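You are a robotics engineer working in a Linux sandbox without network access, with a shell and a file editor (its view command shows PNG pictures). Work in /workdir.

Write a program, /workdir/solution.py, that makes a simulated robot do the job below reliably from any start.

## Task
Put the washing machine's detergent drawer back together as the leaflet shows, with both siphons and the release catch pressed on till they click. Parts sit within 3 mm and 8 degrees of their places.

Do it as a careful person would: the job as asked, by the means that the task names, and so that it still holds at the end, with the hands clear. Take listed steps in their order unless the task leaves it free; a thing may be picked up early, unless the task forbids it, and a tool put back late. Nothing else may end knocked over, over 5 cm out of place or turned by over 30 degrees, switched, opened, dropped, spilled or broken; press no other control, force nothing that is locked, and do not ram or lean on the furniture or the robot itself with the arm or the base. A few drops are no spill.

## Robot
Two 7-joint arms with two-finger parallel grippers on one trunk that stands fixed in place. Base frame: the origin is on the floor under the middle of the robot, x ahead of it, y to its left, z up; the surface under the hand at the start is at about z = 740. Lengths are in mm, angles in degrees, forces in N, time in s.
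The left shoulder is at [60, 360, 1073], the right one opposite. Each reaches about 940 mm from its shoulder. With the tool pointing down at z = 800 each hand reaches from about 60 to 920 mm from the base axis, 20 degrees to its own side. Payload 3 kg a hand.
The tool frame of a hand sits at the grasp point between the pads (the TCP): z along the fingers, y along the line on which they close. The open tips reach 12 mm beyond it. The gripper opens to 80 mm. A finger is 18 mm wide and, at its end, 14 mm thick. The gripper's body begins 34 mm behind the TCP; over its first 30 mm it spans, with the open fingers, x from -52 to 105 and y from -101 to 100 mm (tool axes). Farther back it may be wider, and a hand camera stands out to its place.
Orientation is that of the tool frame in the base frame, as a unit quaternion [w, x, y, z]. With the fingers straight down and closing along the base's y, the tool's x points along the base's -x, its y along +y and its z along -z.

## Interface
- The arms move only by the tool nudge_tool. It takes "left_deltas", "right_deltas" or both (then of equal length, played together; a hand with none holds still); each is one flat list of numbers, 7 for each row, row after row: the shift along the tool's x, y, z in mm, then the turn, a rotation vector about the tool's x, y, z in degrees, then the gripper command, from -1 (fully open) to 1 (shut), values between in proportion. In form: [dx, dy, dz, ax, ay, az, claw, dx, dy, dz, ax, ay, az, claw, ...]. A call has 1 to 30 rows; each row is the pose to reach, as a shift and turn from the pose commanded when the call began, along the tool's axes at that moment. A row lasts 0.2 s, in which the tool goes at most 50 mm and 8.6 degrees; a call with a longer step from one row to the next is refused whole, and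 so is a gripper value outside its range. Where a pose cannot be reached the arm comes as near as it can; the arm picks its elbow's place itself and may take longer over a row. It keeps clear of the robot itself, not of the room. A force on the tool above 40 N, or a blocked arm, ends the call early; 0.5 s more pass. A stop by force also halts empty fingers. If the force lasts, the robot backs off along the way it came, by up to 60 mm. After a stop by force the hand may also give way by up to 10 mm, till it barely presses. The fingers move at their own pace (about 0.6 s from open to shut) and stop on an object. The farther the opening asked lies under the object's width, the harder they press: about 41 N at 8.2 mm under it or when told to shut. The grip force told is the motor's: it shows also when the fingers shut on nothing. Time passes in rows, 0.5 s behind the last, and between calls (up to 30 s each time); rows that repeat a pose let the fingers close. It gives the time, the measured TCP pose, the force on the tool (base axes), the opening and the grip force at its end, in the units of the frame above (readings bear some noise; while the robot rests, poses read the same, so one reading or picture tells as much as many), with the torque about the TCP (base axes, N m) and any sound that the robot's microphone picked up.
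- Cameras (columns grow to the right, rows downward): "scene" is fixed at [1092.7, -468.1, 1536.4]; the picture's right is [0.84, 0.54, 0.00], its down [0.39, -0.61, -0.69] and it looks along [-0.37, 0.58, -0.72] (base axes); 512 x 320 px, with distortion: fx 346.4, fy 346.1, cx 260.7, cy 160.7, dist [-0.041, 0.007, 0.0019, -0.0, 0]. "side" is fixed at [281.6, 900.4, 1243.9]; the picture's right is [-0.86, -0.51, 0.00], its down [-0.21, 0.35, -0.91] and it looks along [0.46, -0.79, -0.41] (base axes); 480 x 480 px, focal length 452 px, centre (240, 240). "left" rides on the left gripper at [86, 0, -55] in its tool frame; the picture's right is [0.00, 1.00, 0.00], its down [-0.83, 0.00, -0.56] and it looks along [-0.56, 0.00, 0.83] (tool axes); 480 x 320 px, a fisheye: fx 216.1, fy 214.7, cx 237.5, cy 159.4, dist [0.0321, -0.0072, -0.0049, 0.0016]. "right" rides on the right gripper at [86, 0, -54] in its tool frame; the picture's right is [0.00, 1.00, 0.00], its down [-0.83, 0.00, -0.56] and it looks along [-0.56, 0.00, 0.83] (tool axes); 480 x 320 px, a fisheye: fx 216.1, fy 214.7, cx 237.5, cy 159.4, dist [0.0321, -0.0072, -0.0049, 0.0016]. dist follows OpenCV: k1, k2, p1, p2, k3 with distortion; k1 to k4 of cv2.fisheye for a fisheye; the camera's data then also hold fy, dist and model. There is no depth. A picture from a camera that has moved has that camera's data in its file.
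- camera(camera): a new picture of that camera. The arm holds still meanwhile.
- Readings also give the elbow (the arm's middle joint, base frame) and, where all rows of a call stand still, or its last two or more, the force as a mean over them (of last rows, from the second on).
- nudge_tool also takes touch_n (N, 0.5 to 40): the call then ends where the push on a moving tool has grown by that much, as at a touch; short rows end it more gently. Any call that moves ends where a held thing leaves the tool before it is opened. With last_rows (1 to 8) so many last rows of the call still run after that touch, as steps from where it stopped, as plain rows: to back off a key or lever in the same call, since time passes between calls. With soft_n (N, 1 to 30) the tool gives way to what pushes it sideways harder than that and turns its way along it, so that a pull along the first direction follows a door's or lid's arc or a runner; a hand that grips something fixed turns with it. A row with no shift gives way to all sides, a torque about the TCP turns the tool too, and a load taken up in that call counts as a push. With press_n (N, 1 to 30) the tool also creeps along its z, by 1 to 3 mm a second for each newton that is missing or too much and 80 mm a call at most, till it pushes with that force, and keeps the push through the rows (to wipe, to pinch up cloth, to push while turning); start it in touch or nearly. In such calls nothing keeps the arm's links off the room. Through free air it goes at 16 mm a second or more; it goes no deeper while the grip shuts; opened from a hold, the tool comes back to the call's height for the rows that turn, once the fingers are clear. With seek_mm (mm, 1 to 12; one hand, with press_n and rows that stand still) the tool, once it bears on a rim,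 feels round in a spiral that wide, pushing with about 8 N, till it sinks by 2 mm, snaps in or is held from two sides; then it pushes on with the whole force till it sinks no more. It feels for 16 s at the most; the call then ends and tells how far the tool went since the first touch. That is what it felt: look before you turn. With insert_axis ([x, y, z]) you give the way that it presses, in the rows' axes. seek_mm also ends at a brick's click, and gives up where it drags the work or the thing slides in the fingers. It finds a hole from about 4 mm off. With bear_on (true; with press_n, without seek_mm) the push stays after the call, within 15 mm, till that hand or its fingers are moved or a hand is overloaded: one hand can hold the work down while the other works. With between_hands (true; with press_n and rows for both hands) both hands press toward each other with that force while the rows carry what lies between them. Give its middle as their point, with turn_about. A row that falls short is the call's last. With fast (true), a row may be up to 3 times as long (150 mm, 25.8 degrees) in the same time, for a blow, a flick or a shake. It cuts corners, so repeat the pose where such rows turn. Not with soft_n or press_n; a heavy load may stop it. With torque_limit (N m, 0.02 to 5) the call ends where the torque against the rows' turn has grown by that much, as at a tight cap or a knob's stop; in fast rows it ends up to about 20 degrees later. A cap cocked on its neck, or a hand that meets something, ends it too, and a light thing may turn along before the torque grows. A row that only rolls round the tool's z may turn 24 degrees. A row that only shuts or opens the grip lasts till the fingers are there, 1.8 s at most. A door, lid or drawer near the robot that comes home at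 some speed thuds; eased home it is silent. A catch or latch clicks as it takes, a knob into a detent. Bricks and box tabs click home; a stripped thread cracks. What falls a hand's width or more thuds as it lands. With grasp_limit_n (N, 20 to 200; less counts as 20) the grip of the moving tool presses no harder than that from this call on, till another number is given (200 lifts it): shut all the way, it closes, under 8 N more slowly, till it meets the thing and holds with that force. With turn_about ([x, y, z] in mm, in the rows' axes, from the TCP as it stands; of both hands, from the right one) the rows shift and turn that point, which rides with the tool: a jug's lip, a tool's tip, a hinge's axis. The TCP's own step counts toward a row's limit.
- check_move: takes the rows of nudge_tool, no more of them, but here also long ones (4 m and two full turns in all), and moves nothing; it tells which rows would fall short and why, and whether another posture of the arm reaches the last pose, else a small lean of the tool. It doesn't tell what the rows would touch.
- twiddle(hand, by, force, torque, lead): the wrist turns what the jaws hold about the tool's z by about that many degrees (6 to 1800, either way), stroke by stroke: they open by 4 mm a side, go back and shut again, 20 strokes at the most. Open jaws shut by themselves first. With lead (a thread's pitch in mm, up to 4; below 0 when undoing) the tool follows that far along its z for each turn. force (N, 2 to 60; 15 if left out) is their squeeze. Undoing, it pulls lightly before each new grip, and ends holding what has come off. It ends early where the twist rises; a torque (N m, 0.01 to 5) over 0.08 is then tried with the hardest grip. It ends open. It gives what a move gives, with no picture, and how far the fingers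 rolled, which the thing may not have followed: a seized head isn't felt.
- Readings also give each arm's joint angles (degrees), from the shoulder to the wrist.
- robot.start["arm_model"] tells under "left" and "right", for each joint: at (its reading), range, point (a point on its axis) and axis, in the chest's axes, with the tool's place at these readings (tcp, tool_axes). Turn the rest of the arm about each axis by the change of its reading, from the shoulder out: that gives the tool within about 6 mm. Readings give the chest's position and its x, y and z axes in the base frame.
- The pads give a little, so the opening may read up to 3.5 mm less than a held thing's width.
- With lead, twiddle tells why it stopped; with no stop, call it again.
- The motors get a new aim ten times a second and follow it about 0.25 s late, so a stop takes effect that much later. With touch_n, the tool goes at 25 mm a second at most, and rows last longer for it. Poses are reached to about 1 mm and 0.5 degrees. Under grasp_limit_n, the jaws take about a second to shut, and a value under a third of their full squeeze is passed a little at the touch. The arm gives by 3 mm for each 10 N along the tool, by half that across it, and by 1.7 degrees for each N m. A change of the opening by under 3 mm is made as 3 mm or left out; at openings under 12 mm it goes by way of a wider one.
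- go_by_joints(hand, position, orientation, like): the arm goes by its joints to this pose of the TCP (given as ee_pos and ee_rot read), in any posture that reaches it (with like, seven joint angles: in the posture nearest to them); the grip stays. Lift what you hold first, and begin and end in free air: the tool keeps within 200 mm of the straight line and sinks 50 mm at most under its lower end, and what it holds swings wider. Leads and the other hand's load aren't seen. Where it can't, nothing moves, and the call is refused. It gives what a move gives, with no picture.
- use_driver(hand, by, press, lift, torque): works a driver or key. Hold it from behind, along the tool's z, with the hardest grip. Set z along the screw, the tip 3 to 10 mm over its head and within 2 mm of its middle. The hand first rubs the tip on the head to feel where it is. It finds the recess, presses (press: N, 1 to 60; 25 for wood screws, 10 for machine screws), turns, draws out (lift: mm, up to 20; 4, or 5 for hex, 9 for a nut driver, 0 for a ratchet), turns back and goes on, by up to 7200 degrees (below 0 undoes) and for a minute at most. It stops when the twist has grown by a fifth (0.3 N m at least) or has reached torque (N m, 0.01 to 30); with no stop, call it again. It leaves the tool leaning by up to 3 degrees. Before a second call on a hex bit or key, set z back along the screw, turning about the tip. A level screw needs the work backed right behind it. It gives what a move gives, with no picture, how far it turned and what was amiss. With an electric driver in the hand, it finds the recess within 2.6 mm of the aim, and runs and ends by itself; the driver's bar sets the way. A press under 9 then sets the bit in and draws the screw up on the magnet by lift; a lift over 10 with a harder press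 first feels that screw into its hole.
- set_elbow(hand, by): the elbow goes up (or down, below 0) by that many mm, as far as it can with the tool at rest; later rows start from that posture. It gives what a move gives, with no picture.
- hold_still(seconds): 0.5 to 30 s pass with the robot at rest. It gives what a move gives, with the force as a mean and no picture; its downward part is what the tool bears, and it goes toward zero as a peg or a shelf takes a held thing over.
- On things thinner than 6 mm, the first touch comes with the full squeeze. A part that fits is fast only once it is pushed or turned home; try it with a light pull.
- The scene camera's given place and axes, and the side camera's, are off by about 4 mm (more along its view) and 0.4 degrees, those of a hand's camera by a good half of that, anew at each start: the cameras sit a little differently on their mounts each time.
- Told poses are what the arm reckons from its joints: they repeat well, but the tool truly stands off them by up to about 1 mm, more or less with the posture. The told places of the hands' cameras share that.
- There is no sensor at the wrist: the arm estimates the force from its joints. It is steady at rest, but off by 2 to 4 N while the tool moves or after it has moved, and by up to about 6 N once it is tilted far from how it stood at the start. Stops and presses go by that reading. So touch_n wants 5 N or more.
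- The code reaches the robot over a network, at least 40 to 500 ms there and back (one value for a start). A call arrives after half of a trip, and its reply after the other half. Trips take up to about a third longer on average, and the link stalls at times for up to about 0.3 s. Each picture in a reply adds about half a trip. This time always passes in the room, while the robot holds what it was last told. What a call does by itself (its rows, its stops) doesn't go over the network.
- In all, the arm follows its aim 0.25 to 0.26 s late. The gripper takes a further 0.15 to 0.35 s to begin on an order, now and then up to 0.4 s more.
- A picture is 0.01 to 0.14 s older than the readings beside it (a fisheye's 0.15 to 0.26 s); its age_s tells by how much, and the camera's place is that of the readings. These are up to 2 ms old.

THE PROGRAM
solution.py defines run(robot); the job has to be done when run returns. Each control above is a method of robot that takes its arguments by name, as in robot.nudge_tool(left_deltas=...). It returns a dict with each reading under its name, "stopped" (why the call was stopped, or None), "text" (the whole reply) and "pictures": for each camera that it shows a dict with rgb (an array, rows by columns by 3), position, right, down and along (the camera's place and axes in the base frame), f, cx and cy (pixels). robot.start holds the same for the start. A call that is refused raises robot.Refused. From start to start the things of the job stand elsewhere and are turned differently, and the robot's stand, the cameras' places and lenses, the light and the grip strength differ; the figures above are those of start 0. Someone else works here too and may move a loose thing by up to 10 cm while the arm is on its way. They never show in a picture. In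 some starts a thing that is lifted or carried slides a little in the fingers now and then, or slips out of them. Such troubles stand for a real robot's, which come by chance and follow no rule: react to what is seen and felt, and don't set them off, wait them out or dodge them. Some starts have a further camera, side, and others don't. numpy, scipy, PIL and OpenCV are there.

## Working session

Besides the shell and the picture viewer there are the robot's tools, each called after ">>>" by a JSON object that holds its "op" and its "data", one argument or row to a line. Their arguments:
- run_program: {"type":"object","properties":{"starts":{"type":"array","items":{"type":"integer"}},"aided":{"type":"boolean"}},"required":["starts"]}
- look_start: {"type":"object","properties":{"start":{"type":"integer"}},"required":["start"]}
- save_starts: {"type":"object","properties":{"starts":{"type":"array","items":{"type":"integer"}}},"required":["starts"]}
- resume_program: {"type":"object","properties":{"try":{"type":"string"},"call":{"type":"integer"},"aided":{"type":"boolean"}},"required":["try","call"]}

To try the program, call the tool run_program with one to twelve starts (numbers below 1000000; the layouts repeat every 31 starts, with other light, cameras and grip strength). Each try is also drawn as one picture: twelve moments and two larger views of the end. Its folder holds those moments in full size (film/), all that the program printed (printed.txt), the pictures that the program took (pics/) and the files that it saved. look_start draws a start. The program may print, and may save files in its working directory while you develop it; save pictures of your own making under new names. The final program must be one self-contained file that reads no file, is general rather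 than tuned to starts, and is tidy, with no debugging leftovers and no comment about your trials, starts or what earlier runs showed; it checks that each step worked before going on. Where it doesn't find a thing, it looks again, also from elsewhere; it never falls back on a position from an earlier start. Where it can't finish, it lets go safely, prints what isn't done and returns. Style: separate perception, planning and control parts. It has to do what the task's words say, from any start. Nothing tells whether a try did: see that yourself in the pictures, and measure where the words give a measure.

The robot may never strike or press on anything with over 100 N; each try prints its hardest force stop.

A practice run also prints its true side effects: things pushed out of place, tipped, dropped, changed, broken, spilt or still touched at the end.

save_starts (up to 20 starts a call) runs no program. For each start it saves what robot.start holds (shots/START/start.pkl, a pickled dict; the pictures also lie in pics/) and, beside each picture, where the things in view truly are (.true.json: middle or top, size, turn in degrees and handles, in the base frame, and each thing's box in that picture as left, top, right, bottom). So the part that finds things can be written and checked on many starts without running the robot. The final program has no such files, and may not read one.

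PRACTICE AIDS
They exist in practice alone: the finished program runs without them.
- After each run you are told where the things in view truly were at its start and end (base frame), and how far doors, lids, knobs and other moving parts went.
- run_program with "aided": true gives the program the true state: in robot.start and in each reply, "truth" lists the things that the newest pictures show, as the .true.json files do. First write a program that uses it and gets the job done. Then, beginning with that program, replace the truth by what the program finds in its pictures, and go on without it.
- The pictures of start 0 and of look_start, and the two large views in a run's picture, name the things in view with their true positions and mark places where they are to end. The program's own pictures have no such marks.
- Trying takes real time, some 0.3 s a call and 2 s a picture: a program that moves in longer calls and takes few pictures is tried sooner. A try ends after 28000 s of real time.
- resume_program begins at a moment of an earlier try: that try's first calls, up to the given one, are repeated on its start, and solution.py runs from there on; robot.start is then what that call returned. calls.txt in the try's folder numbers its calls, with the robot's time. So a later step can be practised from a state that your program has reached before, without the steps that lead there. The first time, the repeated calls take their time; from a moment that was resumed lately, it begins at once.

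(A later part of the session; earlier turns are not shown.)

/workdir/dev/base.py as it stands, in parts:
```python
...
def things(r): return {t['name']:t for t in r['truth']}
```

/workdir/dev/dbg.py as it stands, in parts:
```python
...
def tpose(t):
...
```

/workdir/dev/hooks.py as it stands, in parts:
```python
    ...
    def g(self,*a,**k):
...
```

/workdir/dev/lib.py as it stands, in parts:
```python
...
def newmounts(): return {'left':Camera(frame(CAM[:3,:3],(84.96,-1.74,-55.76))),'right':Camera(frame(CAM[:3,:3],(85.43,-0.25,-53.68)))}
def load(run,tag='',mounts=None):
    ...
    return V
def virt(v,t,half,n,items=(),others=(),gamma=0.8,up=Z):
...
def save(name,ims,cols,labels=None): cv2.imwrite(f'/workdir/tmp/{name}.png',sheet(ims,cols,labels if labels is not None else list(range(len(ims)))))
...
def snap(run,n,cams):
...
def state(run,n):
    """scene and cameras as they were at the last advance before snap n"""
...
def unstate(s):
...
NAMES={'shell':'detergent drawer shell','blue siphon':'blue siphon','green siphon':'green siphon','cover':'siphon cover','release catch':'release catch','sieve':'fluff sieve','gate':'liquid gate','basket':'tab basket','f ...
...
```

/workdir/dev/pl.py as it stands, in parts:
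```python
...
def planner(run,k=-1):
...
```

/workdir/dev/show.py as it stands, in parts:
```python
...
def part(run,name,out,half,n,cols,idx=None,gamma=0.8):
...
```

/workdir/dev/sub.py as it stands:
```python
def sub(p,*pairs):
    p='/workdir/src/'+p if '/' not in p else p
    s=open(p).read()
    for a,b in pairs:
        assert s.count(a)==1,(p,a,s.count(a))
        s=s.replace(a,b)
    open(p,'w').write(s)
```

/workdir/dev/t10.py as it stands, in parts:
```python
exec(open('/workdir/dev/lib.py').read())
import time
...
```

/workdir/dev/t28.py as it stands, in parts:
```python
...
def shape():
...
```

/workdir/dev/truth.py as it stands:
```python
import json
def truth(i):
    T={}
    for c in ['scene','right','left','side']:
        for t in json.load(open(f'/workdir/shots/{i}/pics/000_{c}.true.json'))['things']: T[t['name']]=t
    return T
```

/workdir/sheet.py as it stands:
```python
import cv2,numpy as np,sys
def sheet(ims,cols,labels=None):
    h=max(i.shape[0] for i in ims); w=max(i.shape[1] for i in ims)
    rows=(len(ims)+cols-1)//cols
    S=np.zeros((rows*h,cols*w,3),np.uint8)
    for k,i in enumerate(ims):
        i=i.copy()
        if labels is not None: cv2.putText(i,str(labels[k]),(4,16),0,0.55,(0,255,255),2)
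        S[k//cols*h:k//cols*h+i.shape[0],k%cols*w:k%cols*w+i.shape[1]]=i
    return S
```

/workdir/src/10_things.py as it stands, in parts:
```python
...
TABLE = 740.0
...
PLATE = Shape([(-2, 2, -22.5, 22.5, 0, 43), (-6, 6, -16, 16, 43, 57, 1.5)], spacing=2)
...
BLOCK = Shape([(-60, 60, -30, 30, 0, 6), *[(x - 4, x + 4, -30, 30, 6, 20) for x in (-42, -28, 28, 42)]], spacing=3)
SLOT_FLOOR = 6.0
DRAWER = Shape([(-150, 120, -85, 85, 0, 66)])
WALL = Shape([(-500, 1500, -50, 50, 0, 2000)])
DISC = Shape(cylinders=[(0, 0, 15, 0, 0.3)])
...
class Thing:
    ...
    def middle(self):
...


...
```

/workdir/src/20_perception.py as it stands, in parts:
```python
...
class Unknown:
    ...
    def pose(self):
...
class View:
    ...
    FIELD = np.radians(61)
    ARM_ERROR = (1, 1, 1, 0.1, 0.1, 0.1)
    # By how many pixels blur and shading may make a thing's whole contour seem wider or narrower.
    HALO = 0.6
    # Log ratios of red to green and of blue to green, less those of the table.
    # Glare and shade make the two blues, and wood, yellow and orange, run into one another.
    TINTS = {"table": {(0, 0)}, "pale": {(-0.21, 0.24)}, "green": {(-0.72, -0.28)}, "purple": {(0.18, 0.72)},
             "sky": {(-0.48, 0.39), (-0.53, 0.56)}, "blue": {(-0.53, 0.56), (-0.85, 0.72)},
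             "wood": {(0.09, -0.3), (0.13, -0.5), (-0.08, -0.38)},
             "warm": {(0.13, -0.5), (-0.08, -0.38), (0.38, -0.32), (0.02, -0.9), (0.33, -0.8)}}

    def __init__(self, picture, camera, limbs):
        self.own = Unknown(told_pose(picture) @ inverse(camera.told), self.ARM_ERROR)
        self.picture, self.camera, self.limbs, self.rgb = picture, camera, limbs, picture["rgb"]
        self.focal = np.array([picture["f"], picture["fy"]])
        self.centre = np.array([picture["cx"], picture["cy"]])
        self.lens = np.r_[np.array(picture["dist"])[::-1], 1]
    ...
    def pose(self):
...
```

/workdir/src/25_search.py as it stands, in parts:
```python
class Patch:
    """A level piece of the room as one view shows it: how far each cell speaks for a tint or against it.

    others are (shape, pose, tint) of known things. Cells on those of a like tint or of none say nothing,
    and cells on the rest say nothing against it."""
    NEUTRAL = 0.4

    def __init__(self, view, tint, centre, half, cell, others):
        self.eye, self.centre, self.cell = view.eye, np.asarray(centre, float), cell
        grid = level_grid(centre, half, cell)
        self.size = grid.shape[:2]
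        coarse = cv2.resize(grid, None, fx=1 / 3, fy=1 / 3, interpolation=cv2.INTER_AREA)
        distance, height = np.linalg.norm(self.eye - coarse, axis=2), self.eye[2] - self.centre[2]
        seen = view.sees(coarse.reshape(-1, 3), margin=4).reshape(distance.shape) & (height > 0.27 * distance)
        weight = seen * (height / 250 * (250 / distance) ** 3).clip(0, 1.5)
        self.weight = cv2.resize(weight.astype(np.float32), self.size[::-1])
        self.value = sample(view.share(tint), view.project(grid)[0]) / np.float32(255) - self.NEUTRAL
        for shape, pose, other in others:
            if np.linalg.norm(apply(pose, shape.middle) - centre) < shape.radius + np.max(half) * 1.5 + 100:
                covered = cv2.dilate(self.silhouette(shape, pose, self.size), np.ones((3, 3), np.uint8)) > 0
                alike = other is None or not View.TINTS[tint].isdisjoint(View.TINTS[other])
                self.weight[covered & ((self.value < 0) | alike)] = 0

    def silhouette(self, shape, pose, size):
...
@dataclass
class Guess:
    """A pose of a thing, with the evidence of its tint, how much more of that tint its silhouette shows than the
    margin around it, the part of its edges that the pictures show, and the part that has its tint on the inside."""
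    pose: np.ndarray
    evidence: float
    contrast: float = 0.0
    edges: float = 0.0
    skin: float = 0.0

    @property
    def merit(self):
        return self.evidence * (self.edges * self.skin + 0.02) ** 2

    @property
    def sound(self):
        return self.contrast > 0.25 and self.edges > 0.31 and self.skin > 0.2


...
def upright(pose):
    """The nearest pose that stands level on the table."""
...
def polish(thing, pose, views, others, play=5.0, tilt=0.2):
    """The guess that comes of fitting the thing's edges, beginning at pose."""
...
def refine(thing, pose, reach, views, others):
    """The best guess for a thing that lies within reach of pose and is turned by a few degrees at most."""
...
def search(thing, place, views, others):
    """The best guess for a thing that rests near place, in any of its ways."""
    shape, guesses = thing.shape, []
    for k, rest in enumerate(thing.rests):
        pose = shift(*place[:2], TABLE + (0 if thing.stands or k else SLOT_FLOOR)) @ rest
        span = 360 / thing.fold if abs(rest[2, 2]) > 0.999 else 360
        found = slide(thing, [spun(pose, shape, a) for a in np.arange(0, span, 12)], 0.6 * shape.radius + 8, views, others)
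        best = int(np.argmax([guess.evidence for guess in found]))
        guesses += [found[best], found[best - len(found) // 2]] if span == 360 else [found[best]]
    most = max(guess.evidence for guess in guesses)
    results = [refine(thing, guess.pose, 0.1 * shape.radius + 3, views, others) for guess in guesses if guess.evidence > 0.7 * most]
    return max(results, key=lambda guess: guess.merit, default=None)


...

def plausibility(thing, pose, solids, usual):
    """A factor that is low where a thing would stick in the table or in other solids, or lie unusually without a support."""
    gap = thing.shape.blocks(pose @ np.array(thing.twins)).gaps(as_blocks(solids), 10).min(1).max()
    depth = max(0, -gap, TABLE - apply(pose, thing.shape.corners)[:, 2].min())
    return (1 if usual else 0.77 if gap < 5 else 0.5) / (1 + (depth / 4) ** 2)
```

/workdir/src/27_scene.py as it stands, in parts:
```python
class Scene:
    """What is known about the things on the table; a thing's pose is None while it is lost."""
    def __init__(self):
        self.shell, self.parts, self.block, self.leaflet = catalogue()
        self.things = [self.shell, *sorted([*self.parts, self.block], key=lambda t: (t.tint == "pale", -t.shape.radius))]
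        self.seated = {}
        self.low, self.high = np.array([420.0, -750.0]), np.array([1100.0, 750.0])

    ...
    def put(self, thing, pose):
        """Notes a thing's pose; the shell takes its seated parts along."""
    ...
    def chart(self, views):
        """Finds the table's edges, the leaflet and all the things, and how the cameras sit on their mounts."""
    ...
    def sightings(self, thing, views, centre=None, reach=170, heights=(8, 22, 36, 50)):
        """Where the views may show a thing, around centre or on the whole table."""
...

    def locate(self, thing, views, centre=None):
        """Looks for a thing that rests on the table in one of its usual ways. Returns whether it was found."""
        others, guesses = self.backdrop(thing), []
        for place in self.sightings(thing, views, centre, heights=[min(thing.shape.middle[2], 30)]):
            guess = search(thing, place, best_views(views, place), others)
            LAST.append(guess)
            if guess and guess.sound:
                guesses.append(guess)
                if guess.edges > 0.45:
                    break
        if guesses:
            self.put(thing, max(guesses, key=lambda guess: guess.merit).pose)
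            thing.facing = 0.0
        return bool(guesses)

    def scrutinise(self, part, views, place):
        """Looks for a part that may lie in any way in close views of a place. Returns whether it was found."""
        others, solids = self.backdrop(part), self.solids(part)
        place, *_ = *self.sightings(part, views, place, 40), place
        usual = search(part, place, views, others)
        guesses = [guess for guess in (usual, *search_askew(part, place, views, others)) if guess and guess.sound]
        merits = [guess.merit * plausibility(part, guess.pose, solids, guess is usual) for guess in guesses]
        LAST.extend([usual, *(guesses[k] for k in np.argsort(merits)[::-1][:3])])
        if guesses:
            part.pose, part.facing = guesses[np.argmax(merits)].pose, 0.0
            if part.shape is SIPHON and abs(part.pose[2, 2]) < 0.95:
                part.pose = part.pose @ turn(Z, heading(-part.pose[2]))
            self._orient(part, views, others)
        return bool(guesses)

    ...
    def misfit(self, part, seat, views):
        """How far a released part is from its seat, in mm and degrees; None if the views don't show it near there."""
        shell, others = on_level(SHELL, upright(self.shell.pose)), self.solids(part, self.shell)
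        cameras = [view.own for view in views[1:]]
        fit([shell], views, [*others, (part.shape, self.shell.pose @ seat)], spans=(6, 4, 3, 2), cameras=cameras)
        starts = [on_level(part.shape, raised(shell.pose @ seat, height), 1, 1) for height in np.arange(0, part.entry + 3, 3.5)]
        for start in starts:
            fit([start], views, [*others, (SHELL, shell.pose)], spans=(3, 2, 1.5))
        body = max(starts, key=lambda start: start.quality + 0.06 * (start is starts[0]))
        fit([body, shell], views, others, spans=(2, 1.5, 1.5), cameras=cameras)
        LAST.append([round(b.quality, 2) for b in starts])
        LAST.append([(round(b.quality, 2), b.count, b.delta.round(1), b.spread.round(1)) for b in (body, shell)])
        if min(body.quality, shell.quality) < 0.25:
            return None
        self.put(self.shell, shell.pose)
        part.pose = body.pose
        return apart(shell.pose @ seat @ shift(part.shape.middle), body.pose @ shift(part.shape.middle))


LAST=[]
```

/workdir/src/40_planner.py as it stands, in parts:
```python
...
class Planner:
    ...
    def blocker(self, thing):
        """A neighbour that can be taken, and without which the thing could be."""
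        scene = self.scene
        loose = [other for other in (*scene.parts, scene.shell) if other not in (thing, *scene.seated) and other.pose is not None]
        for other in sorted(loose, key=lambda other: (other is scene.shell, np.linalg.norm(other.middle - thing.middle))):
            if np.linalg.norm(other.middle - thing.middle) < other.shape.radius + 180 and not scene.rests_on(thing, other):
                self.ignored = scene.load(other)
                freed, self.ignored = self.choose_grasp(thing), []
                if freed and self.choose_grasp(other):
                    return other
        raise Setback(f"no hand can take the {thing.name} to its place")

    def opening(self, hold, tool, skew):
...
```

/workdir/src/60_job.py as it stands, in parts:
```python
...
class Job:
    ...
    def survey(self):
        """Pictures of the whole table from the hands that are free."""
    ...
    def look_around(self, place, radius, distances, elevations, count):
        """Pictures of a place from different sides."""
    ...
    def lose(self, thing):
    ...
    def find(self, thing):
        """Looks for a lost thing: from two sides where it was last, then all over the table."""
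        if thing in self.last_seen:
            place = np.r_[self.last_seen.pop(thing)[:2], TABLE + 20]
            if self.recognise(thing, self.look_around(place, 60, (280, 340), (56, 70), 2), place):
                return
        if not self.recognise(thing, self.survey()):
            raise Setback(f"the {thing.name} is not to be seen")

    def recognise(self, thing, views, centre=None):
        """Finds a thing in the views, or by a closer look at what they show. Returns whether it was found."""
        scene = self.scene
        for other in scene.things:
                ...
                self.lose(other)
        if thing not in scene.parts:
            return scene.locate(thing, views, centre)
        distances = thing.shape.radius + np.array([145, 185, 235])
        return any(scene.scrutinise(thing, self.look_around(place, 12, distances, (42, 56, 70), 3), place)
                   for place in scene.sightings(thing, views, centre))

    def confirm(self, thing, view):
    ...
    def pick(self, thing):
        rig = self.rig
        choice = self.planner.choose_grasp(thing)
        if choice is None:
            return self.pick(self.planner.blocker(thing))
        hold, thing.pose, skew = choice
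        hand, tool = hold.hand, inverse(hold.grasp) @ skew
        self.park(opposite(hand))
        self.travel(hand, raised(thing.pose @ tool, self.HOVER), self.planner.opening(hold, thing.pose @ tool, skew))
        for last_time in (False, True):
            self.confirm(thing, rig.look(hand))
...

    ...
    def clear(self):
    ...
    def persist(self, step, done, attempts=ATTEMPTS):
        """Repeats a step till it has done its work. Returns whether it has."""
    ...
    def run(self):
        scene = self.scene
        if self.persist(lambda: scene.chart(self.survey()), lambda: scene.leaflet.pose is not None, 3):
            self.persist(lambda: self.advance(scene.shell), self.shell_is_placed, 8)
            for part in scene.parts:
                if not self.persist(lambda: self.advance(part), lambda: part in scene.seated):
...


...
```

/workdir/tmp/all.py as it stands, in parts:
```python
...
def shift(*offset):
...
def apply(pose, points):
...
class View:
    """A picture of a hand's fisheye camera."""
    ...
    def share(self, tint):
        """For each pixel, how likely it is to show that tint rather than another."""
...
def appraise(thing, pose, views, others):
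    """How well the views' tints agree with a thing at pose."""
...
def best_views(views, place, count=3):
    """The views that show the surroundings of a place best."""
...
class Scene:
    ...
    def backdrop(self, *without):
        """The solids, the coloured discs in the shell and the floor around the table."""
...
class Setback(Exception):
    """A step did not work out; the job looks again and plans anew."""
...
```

```bash
cd /workdir && cat > tmp/v.py <<'EOF'
exec(open('/workdir/dev/lib.py').read())
run='018_start111'; sc,cams=state(run,12); ims=[]
V=[snap(run,n,cams) for n in range(10)]
print({h:np.array(c.table_tints[:5]).round(2).tolist() for h,c in cams.items()})
for n in (5,6,7,8,9): ims.append(virt(V[n],(660,-250,770),110,300))
for t in ('wood','pale'):
  for n in (5,6,7,8,9):
    v=V[n]; rgb=v.rgb; v.rgb=np.repeat(v.share(t)[...,None],3,2); ims.append(virt(v,(660,-250,770),110,300,gamma=1)); v.rgb=rgb
for n in (0,1,2,3,4): ims.append(virt(V[n],(940,400,750),130,300))
save('a',ims,5)
EOF
python tmp/v.py
```

```text
{'left': [[0.25999999046325684, -0.30000001192092896], [0.27000001072883606, -0.30000001192092896], [0.2800000011920929, -0.30000001192092896], [0.23999999463558197, -0.27000001072883606], [0.25999999046325684, -0.30000001192092896]], 'right': [[0.23000000417232513, -0.27000001072883606], [0.20999999344348907, -0.23000000417232513], [0.23000000417232513, -0.25999999046325684], [0.23000000417232513, -0.2800000011920929], [0.23000000417232513, -0.27000001072883606]]}
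```

View /workdir/tmp/a.png

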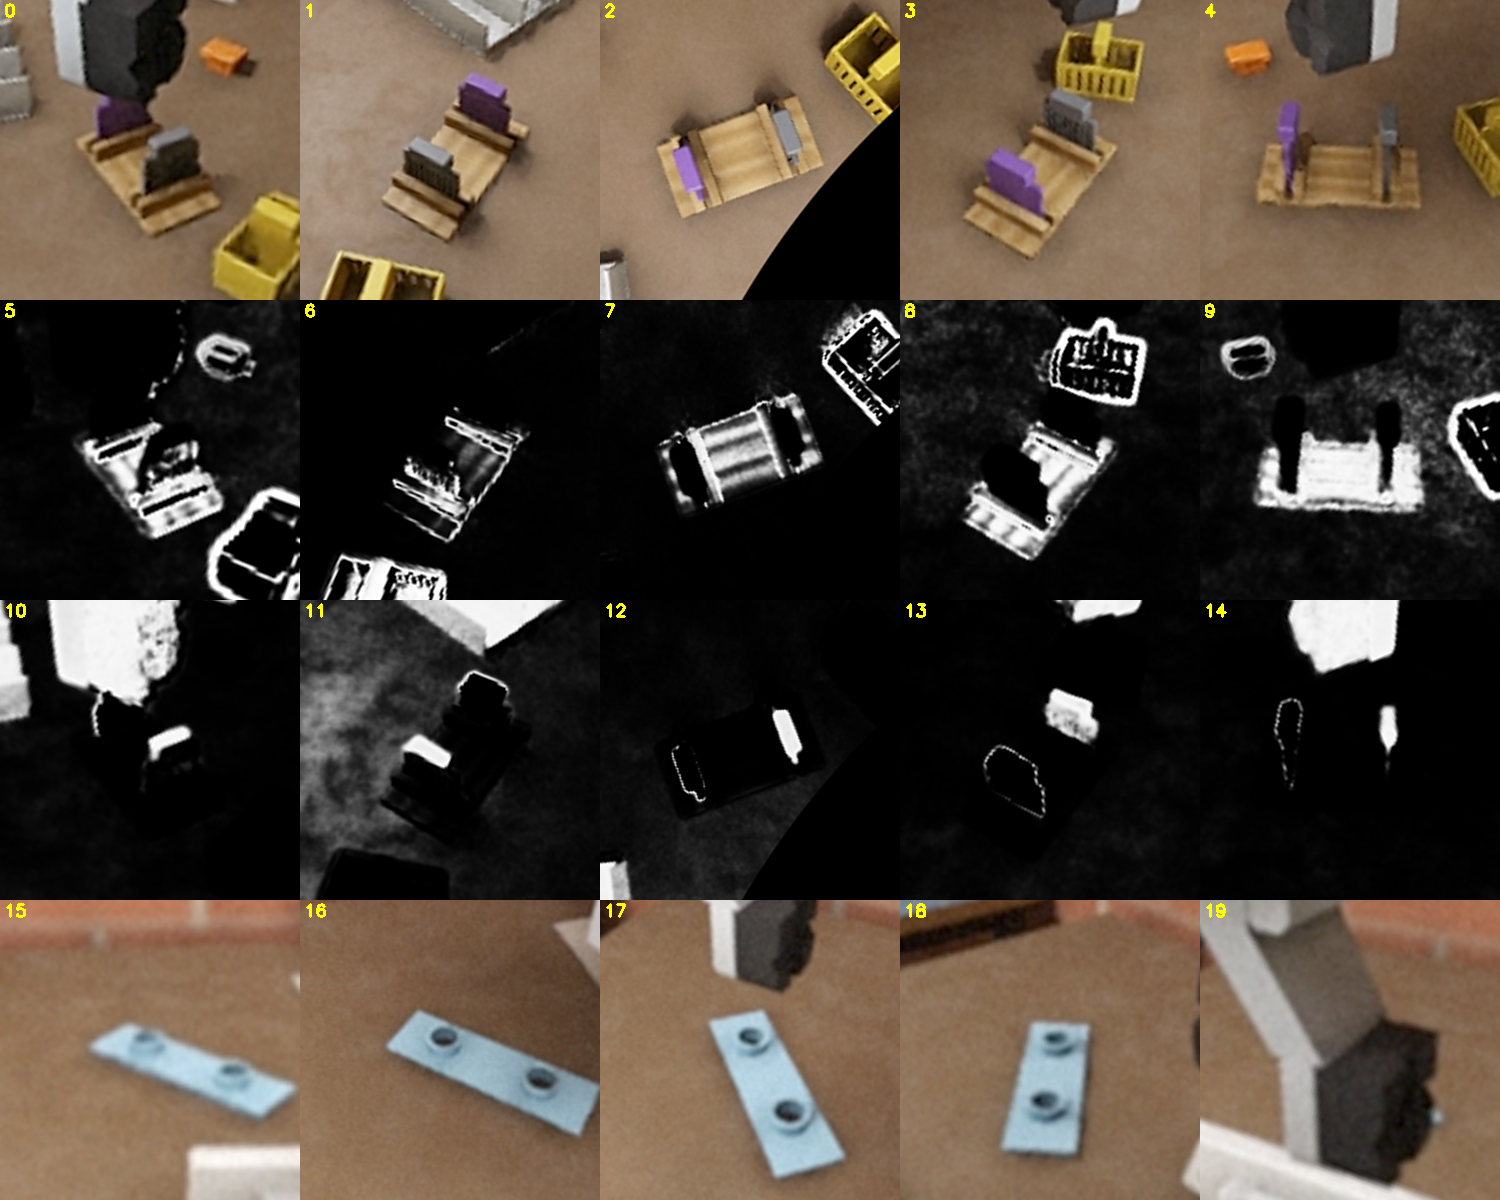

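```bash
cd /workdir && cat > dev/t49.py <<'EOF'
exec(open('/workdir/dev/lib.py').read())
runs=[os.path.basename(r) for r in sorted(glob.glob('/workdir/runs/01[4678]_*'))]
def variant(mode):
    def share(self,tint):
        if self._shares is None:
            tints = self.tints - np.median(self.camera.table_tints or [(0.22, -0.3)], 0).astype(np.float32)
            if mode:
                pale=np.float32((-0.21,0.24)); rel=tints-pale
                along=rel@(-pale)/(pale@pale); off=np.abs(rel@np.float32((pale[1],-pale[0])))/(pale@pale)
                m=((along>0.45)&(along<1.35)&(off<0.17)).astype(np.float32)
                B=lambda a: cv2.blur(cv2.blur(a,(mode,mode)),(mode,mode))
                k=1+B(m*(along-1))/(B(m)+0.05)
                tints=pale+rel/k[...,None]
            shades = list(set.union(*self.TINTS.values()))
            merits = np.array([-((tints - np.float32(shade)) ** 2).sum(2) / 0.025 for shade in shades])
            weights = np.exp(merits - merits.max(0))
            shares = dict(zip(shades, 255 * weights / weights.sum(0)))
            self._shares = {name: sum(shares[shade] for shade in own).astype(np.uint8) for name, own in self.TINTS.items()}
        return self._shares[tint]
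    return share
T0=dict(View.TINTS); T1=dict(T0); T1['wood']={(0.06,-0.24),(0.13,-0.5),(-0.08,-0.38)}
res={}
for r in runs[int(sys.argv[1])::2]:
    sc,cams=state(r,12); V=[snap(r,n,cams) for n in range(10)]; T={}
    for v in V: T.update({t['name']:t for t in v.data.get('truth',[])})
    sc=unstate(pickle.load(open(sorted(glob.glob(f'/workdir/runs/{r}/state_*'))[0],'rb')))[0]
    if r=='018_start111':
        for k in('block','sieve'): sc.by[k].pose=tpose(T[NAMES[k]])[1]
    for lab,mode,TT in (('plain',0,T0),('wood',0,T1),('glare',41,T0),('both',41,T1),('both61',61,T1)):
        View.share=variant(mode); View.TINTS=TT
        for v in V: v._shares=None
        for th in sc.things:
            if th.pose is None: continue
            vs=best_views(V,th.middle); o=sc.backdrop(th); g=appraise(th,th.pose,vs,o)
            res.setdefault((th.name,lab),[]).append((g.contrast,g.evidence))
pickle.dump(res,open(f'tmp/res{sys.argv[1]}.pkl','wb'))
EOF
time (python dev/t49.py 0 & python dev/t49.py 1; wait); python - <<'EOF'
import pickle,numpy as np
np.set_printoptions(suppress=True,precision=2,linewidth=170)
a,b=[pickle.load(open(f'/workdir/tmp/res{k}.pkl','rb')) for k in (0,1)]
for n in dict.fromkeys(k[0] for k in a):
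    print(n.ljust(14),*[f"{l} {np.percentile(np.array(a[n,l]+b[n,l])[:,0],[0,50])} {np.array(a[n,l]+b[n,l])[:,1].min():.0f}" for l in dict.fromkeys(k[1] for k in a)],sep=' | ')
EOF
```

```text
shell          | plain [0.76 0.85] 19381 | wood [0.76 0.85] 19377 | glare [0.82 0.87] 19137 | both [0.82 0.87] 19132 | both61 [0.82 0.87] 19144
cover          | plain [0.72 0.87] 2528 | wood [0.72 0.87] 2528 | glare [0.75 0.88] 2947 | both [0.75 0.88] 2947 | both61 [0.75 0.87] 2926
block          | plain [0.5  0.66] 814 | wood [0.53 0.62] 1410 | glare [0.58 0.66] 1055 | both [0.56 0.64] 1397 | both61 [0.56 0.64] 1450
basket         | plain [0.63 0.89] 1288 | wood [0.64 0.9 ] 1316 | glare [0.67 0.89] 1443 | both [0.68 0.91] 1489 | both61 [0.69 0.91] 1525
gate           | plain [0.7  0.91] 566 | wood [0.7  0.91] 566 | glare [0.7  0.91] 537 | both [0.7  0.91] 537 | both61 [0.71 0.91] 542
release catch  | plain [-0.02  0.83] 0 | wood [-0.02  0.85] 0 | glare [-0.01  0.82] 0 | both [-0.01  0.85] 0 | both61 [-0.01  0.85] 0
blue siphon    | plain [0.67 0.79] 229 | wood [0.67 0.79] 229 | glare [0.69 0.8 ] 222 | both [0.69 0.8 ] 222 | both61 [0.69 0.8 ] 224
green siphon   | plain [0.76 0.86] 266 | wood [0.76 0.86] 266 | glare [0.8  0.86] 256 | both [0.8  0.86] 256 | both61 [0.8  0.86] 256
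front panel    | plain [0.51 0.78] 1213 | wood [0.51 0.78] 1210 | glare [0.49 0.81] 604 | both [0.49 0.81] 601 | both61 [0.49 0.81] 588
sieve          | plain [0.51 0.79] 59 | wood [0.51 0.79] 59 | glare [0.5 0.8] 61 | both [0.5 0.8] 61 | both61 [0.5 0.8] 62
real	1m1.629s
user	2m0.509s
sys	0m0.946s
```

```bash
cd /workdir && cat > tmp/ed.py <<'EOF'
exec(open('dev/sub.py').read())
sub('20_perception.py',('"wood": {(0.09, -0.3),','"wood": {(0.06, -0.24),'))
sub('25_search.py',
('''    others are (shape, pose, tint) of known things. Cells on those of a like tint or of none say nothing,
    and cells on the rest say nothing against it."""
''','''    others are (shape, pose, tint) of known things. Cells on those of a like tint or of none say nothing,
    and cells on the rest say nothing against it. Bluish things look pale where they blur into the table."""
'''),
('''                alike = other is None or not View.TINTS[tint].isdisjoint(View.TINTS[other])
''','''                alike = other is None or not View.TINTS[tint].isdisjoint(View.TINTS[other])
                alike |= tint == "pale" and other in ("sky", "blue", "purple")
'''))
sub('10_things.py',('''SLOT_FLOOR = 6.0
''','''SLOT_FLOOR = 6.0
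SLOTS = [shift(x, 0, SLOT_FLOOR) for x in (-35, 35)]
'''))
sub('27_scene.py',
('''        self.things = [self.shell, *sorted([*self.parts, self.block], key=lambda t: (t.tint == "pale", -t.shape.radius))]
''','''        self.things = [self.shell, *sorted([*self.parts, self.block], key=lambda t: (t.tint in ("pale", "wood"), -t.shape.radius))]
'''),
('''    def locate(self, thing, views, centre=None):
        """Looks for a thing that rests on the table in one of its usual ways. Returns whether it was found."""
        others, guesses = self.backdrop(thing), []
        for place in self.sightings(thing, views, centre, heights=[min(thing.shape.middle[2], 30)]):
            guess = search(thing, place, best_views(views, place), others)
            LAST.append(guess)
            if guess and guess.sound:
                guesses.append(guess)
                if guess.edges > 0.45:
                    break
        if guesses:
            self.put(thing, max(guesses, key=lambda guess: guess.merit).pose)
            thing.facing = 0.0
        return bool(guesses)
''','''    def hints(self, thing):
        """Poses that the other things suggest, since the plates may stand in the block's slots."""
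        if thing is self.block:
            plates = [part.pose for part in self.parts if part.shape is PLATE and part.pose is not None]
            return [upright(pose) @ shift(slot[0, 3], 0, 0) for pose in plates for slot in SLOTS]
        return [self.block.pose @ slot for slot in SLOTS] if thing.shape is PLATE and self.block.pose is not None else []

    def locate(self, thing, views, centre=None):
        """Looks for a thing that rests on the table in one of its usual ways. Returns whether it was found."""
        others, solids = self.backdrop(thing), self.solids(thing)
        guesses = [polish(thing, pose, best_views(views, pose[:3, 3]), others) for pose in self.hints(thing)]
        for place in self.sightings(thing, views, centre, heights=[min(thing.shape.middle[2], 30)]):
            if not any(guess.sound and guess.edges > 0.5 for guess in guesses):
                guesses.append(search(thing, place, best_views(views, place), others))
        LAST.extend(guesses)
        guesses = [guess for guess in guesses if guess.sound]
        if guesses:
            self.put(thing, max(guesses, key=lambda guess: guess.merit * plausibility(thing, guess.pose, solids)).pose)
            thing.facing = 0.0
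        return bool(guesses)
'''),
('''if guess and guess.sound]
        merits''','''if guess.sound]
        merits'''))
sub('25_search.py',
('''def plausibility(thing, pose, solids, usual):''','''def plausibility(thing, pose, solids, usual=True):'''),
('''    results = [refine(thing, guess.pose, 0.1 * shape.radius + 3, views, others) for guess in guesses if guess.evidence > 0.7 * most]
    return max(results, key=lambda guess: guess.merit, default=None)
''','''    poses = [guess.pose for guess in guesses if guess.evidence >= most - 0.3 * abs(most)]
    return max((refine(thing, pose, 0.1 * shape.radius + 3, views, others) for pose in poses), key=lambda guess: guess.merit)
'''),
('''        return self.contrast > 0.25 and self.edges > 0.31 and self.skin > 0.2
''','''        return self.evidence > 0 and self.contrast > 0.25 and self.edges > 0.31 and self.skin > 0.2
''') if False else ('class Guess:','class Guess:'))
sub('60_job.py',
('''        if thing in self.last_seen:
            place = np.r_[self.last_seen.pop(thing)[:2], TABLE + 20]
            if self.recognise(thing, self.look_around(place, 60, (280, 340), (56, 70), 2), place):
                return
''','''        last = self.last_seen.pop(thing, None)
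        if last is not None:
            place = np.r_[last[:2], TABLE + 20]
            if self.recognise(thing, self.look_around(place, 60, (280, 340), (56, 70), 2), place):
                return
'''),
('''        if thing not in scene.parts:
            return scene.locate(thing, views, centre)
        distances = thing.shape.radius + np.array([145, 185, 235])
        return any(scene.scrutinise(thing, self.look_around(place, 12, distances, (42, 56, 70), 3), place)
                   for place in scene.sightings(thing, views, centre))
''','''        if thing not in scene.parts and scene.locate(thing, views, centre):
            return True
        distances = thing.shape.radius + np.array([145, 185, 235])
        places = [*scene.sightings(thing, views, centre), *(apply(pose, thing.shape.middle) for pose in scene.hints(thing))]
        examine = scene.scrutinise if thing in scene.parts else scene.locate
        return any(examine(thing, self.look_around(place, 12, distances, (42, 56, 70), 3), place)
                   for place in places[:3 if centre is not None else None])
'''),
('''        if choice is None:
            return self.pick(self.planner.blocker(thing))
''','''        if choice is None:
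            blocker = self.planner.blocker(thing)
            if blocker is None:
                self.lose(thing)
                raise Setback(f"no hand can take the {thing.name}")
            return self.pick(blocker)
'''),
('''        if self.persist(lambda: scene.chart(self.survey()), lambda: scene.leaflet.pose is not None, 3):
''','''        if self.persist(lambda: scene.chart(self.survey()), lambda: scene.leaflet.pose is not None, 3):
            self.last_seen = {thing: None for thing in scene.things if thing.pose is None}
'''))
sub('40_planner.py',
('''        """A neighbour that can be taken, and without which the thing could be."""''','''        """A neighbour that can be taken, and without which the thing could be. None if there is none."""'''),
('''        raise Setback(f"no hand can take the {thing.name} to its place")
''','''        return None
'''))
EOF
python tmp/ed.py && ./mk.sh && cat > dev/t10.py <<'EOF'
exec(open('/workdir/dev/lib.py').read())
import time
_loc=Scene.locate
def loc(self,th,*a):
    LAST.clear(); r=_loc(self,th,*a); G=sorted([g for g in LAST if isinstance(g,Guess)],key=lambda g:-g.merit); W[th.name]=[(g.evidence,g.contrast,g.edges,g.skin,g.sound,np.linalg.norm(apply(g.pose,th.shape.middle)-T[NAMES[th.name]]['centre']) if NAMES[th.name] in T else -1) for g in G]; return r
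Scene.locate=loc; ALL={}
for a in sys.argv[2:][int(sys.argv[1])::2]:
    a=os.path.basename(a); m=newmounts(); V=[snap(a,n,m) for n in range(10)]; T={}; W={}
    for v in V: T.update({t['name']:t for t in v.data.get('truth',[])})
    T=T or truth(int(a.split('start')[1])%31)
    sc=Scene(); sc.chart(V); ALL[a]=W
    for th in sc.things:
        if th.pose is None: print(a,'NONE',th.name)
        elif NAMES[th.name] in T:
            e=th.middle-T[NAMES[th.name]]['centre']
            if np.abs(e).max()>4: print(a,'OFF',th.name,e)
pickle.dump(ALL,open(f'/workdir/tmp/survey{sys.argv[1]}.pkl','wb'))
EOF
cat > dev/t11.py <<'EOF'
import pickle,numpy as np
np.set_printoptions(suppress=True,precision=2,linewidth=170)
A={**pickle.load(open('/workdir/tmp/survey0.pkl','rb')),**pickle.load(open('/workdir/tmp/survey1.pkl','rb'))}
print(len(A))
for n in next(iter(A.values())):
    B=np.array([W[n][0] for W in A.values()]); bad=[(r[-8:],np.array(g[:4]).round(2).tolist(),round(g[5])) for r,W in A.items() for g in W[n] if g[4] and g[5]>8]
    print(n.ljust(14),'min',B[:,:4].min(0),'median',np.median(B[:,:4],0),'false sound:',bad[:4],len(bad))
EOF
time (python dev/t10.py 0 runs/01[4678]_* & python dev/t10.py 1 runs/01[4678]_*; wait); python dev/t11.py
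```

```text
built
48
shell          min [19501.67     0.74     0.46     0.86] median [25093.35     0.85     0.62     0.9 ] false sound: [('start112', [18375.56, 0.76, 0.36, 0.76], 18)] 1
cover          min [2527.63    0.72    0.56    0.54] median [4476.05    0.87    0.69    0.79] false sound: [] 0
basket         min [1323.56    0.64    0.46    0.67] median [2418.21    0.91    0.61    0.92] false sound: [] 0
gate           min [423.04   0.62   0.41   0.49] median [646.29   0.73   0.5    0.63] false sound: [] 0
release catch  min [381.18   0.62   0.48   0.72] median [683.61   0.87   0.58   0.91] false sound: [] 0
blue siphon    min [227.8    0.66   0.66   0.53] median [331.08   0.8    0.76   0.72] false sound: [] 0
green siphon   min [269.23   0.76   0.63   0.7 ] median [412.43   0.87   0.71   0.86] false sound: [] 0
front panel    min [1281.97    0.53    0.39    0.7 ] median [4078.5     0.79    0.55    0.85] false sound: [] 0
block          min [975.99   0.45   0.46   0.43] median [1812.55    0.53    0.55    0.56] false sound: [('_start88', [723.39, 0.43, 0.38, 0.46], 70), ('start119', [692.14, 0.41, 0.38, 0.47], 71)] 2
sieve          min [202.47   0.65   0.43   0.38] median [443.76   0.78   0.49   0.55] false sound: [('start112', [280.85, 0.61, 0.32, 0.34], 32)] 1
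real	5m10.368s
user	9m54.644s
sys	0m16.413s
```

```bash
cd /workdir && ls && wc -l src/*.py && cat mk.sh && cat sb && ls runs | tail -15
```

```text
dev
lg
mk.sh
pics
runs
sb
sheet.py
shots
solution.py
src
src_bak_ctx5
start0
tmp
up.py
   252 src/00_geometry.py
   170 src/10_things.py
   203 src/20_perception.py
   225 src/25_search.py
   198 src/27_scene.py
    90 src/30_kinematics.py
   385 src/40_planner.py
   112 src/50_rig.py
   403 src/60_job.py
  2038 total
#!/bin/bash
cd /workdir; cat src/[0-9]*.py dev/dbg.py dev/hooks.py > solution.py
if [ -n "$1" ]; then echo "DROP='$1'; SEED=${2:-0}" >> solution.py; cat dev/drop.py >> solution.py; fi
cd tmp; python -c "exec(open('../solution.py').read())" && echo built
#!/bin/bash
# sb RUNPREFIX: setbacks per start
for d in /workdir/runs/$1_*; do echo "$(basename $d): $(grep '^!!\|^## ' $d/log.txt | sed 's/!! SETBACK //; s/^the //; s/ \[.*//' | cut -c1-70 | uniq -c | sed 's/^ *1 //; s/^ *//' | paste -sd';')"; done
017_start95
017_start96
017_start97
018_start110
018_start111
018_start112
018_start113
018_start114
018_start115
018_start116
018_start117
018_start118
018_start119
018_start120
018_start121
```

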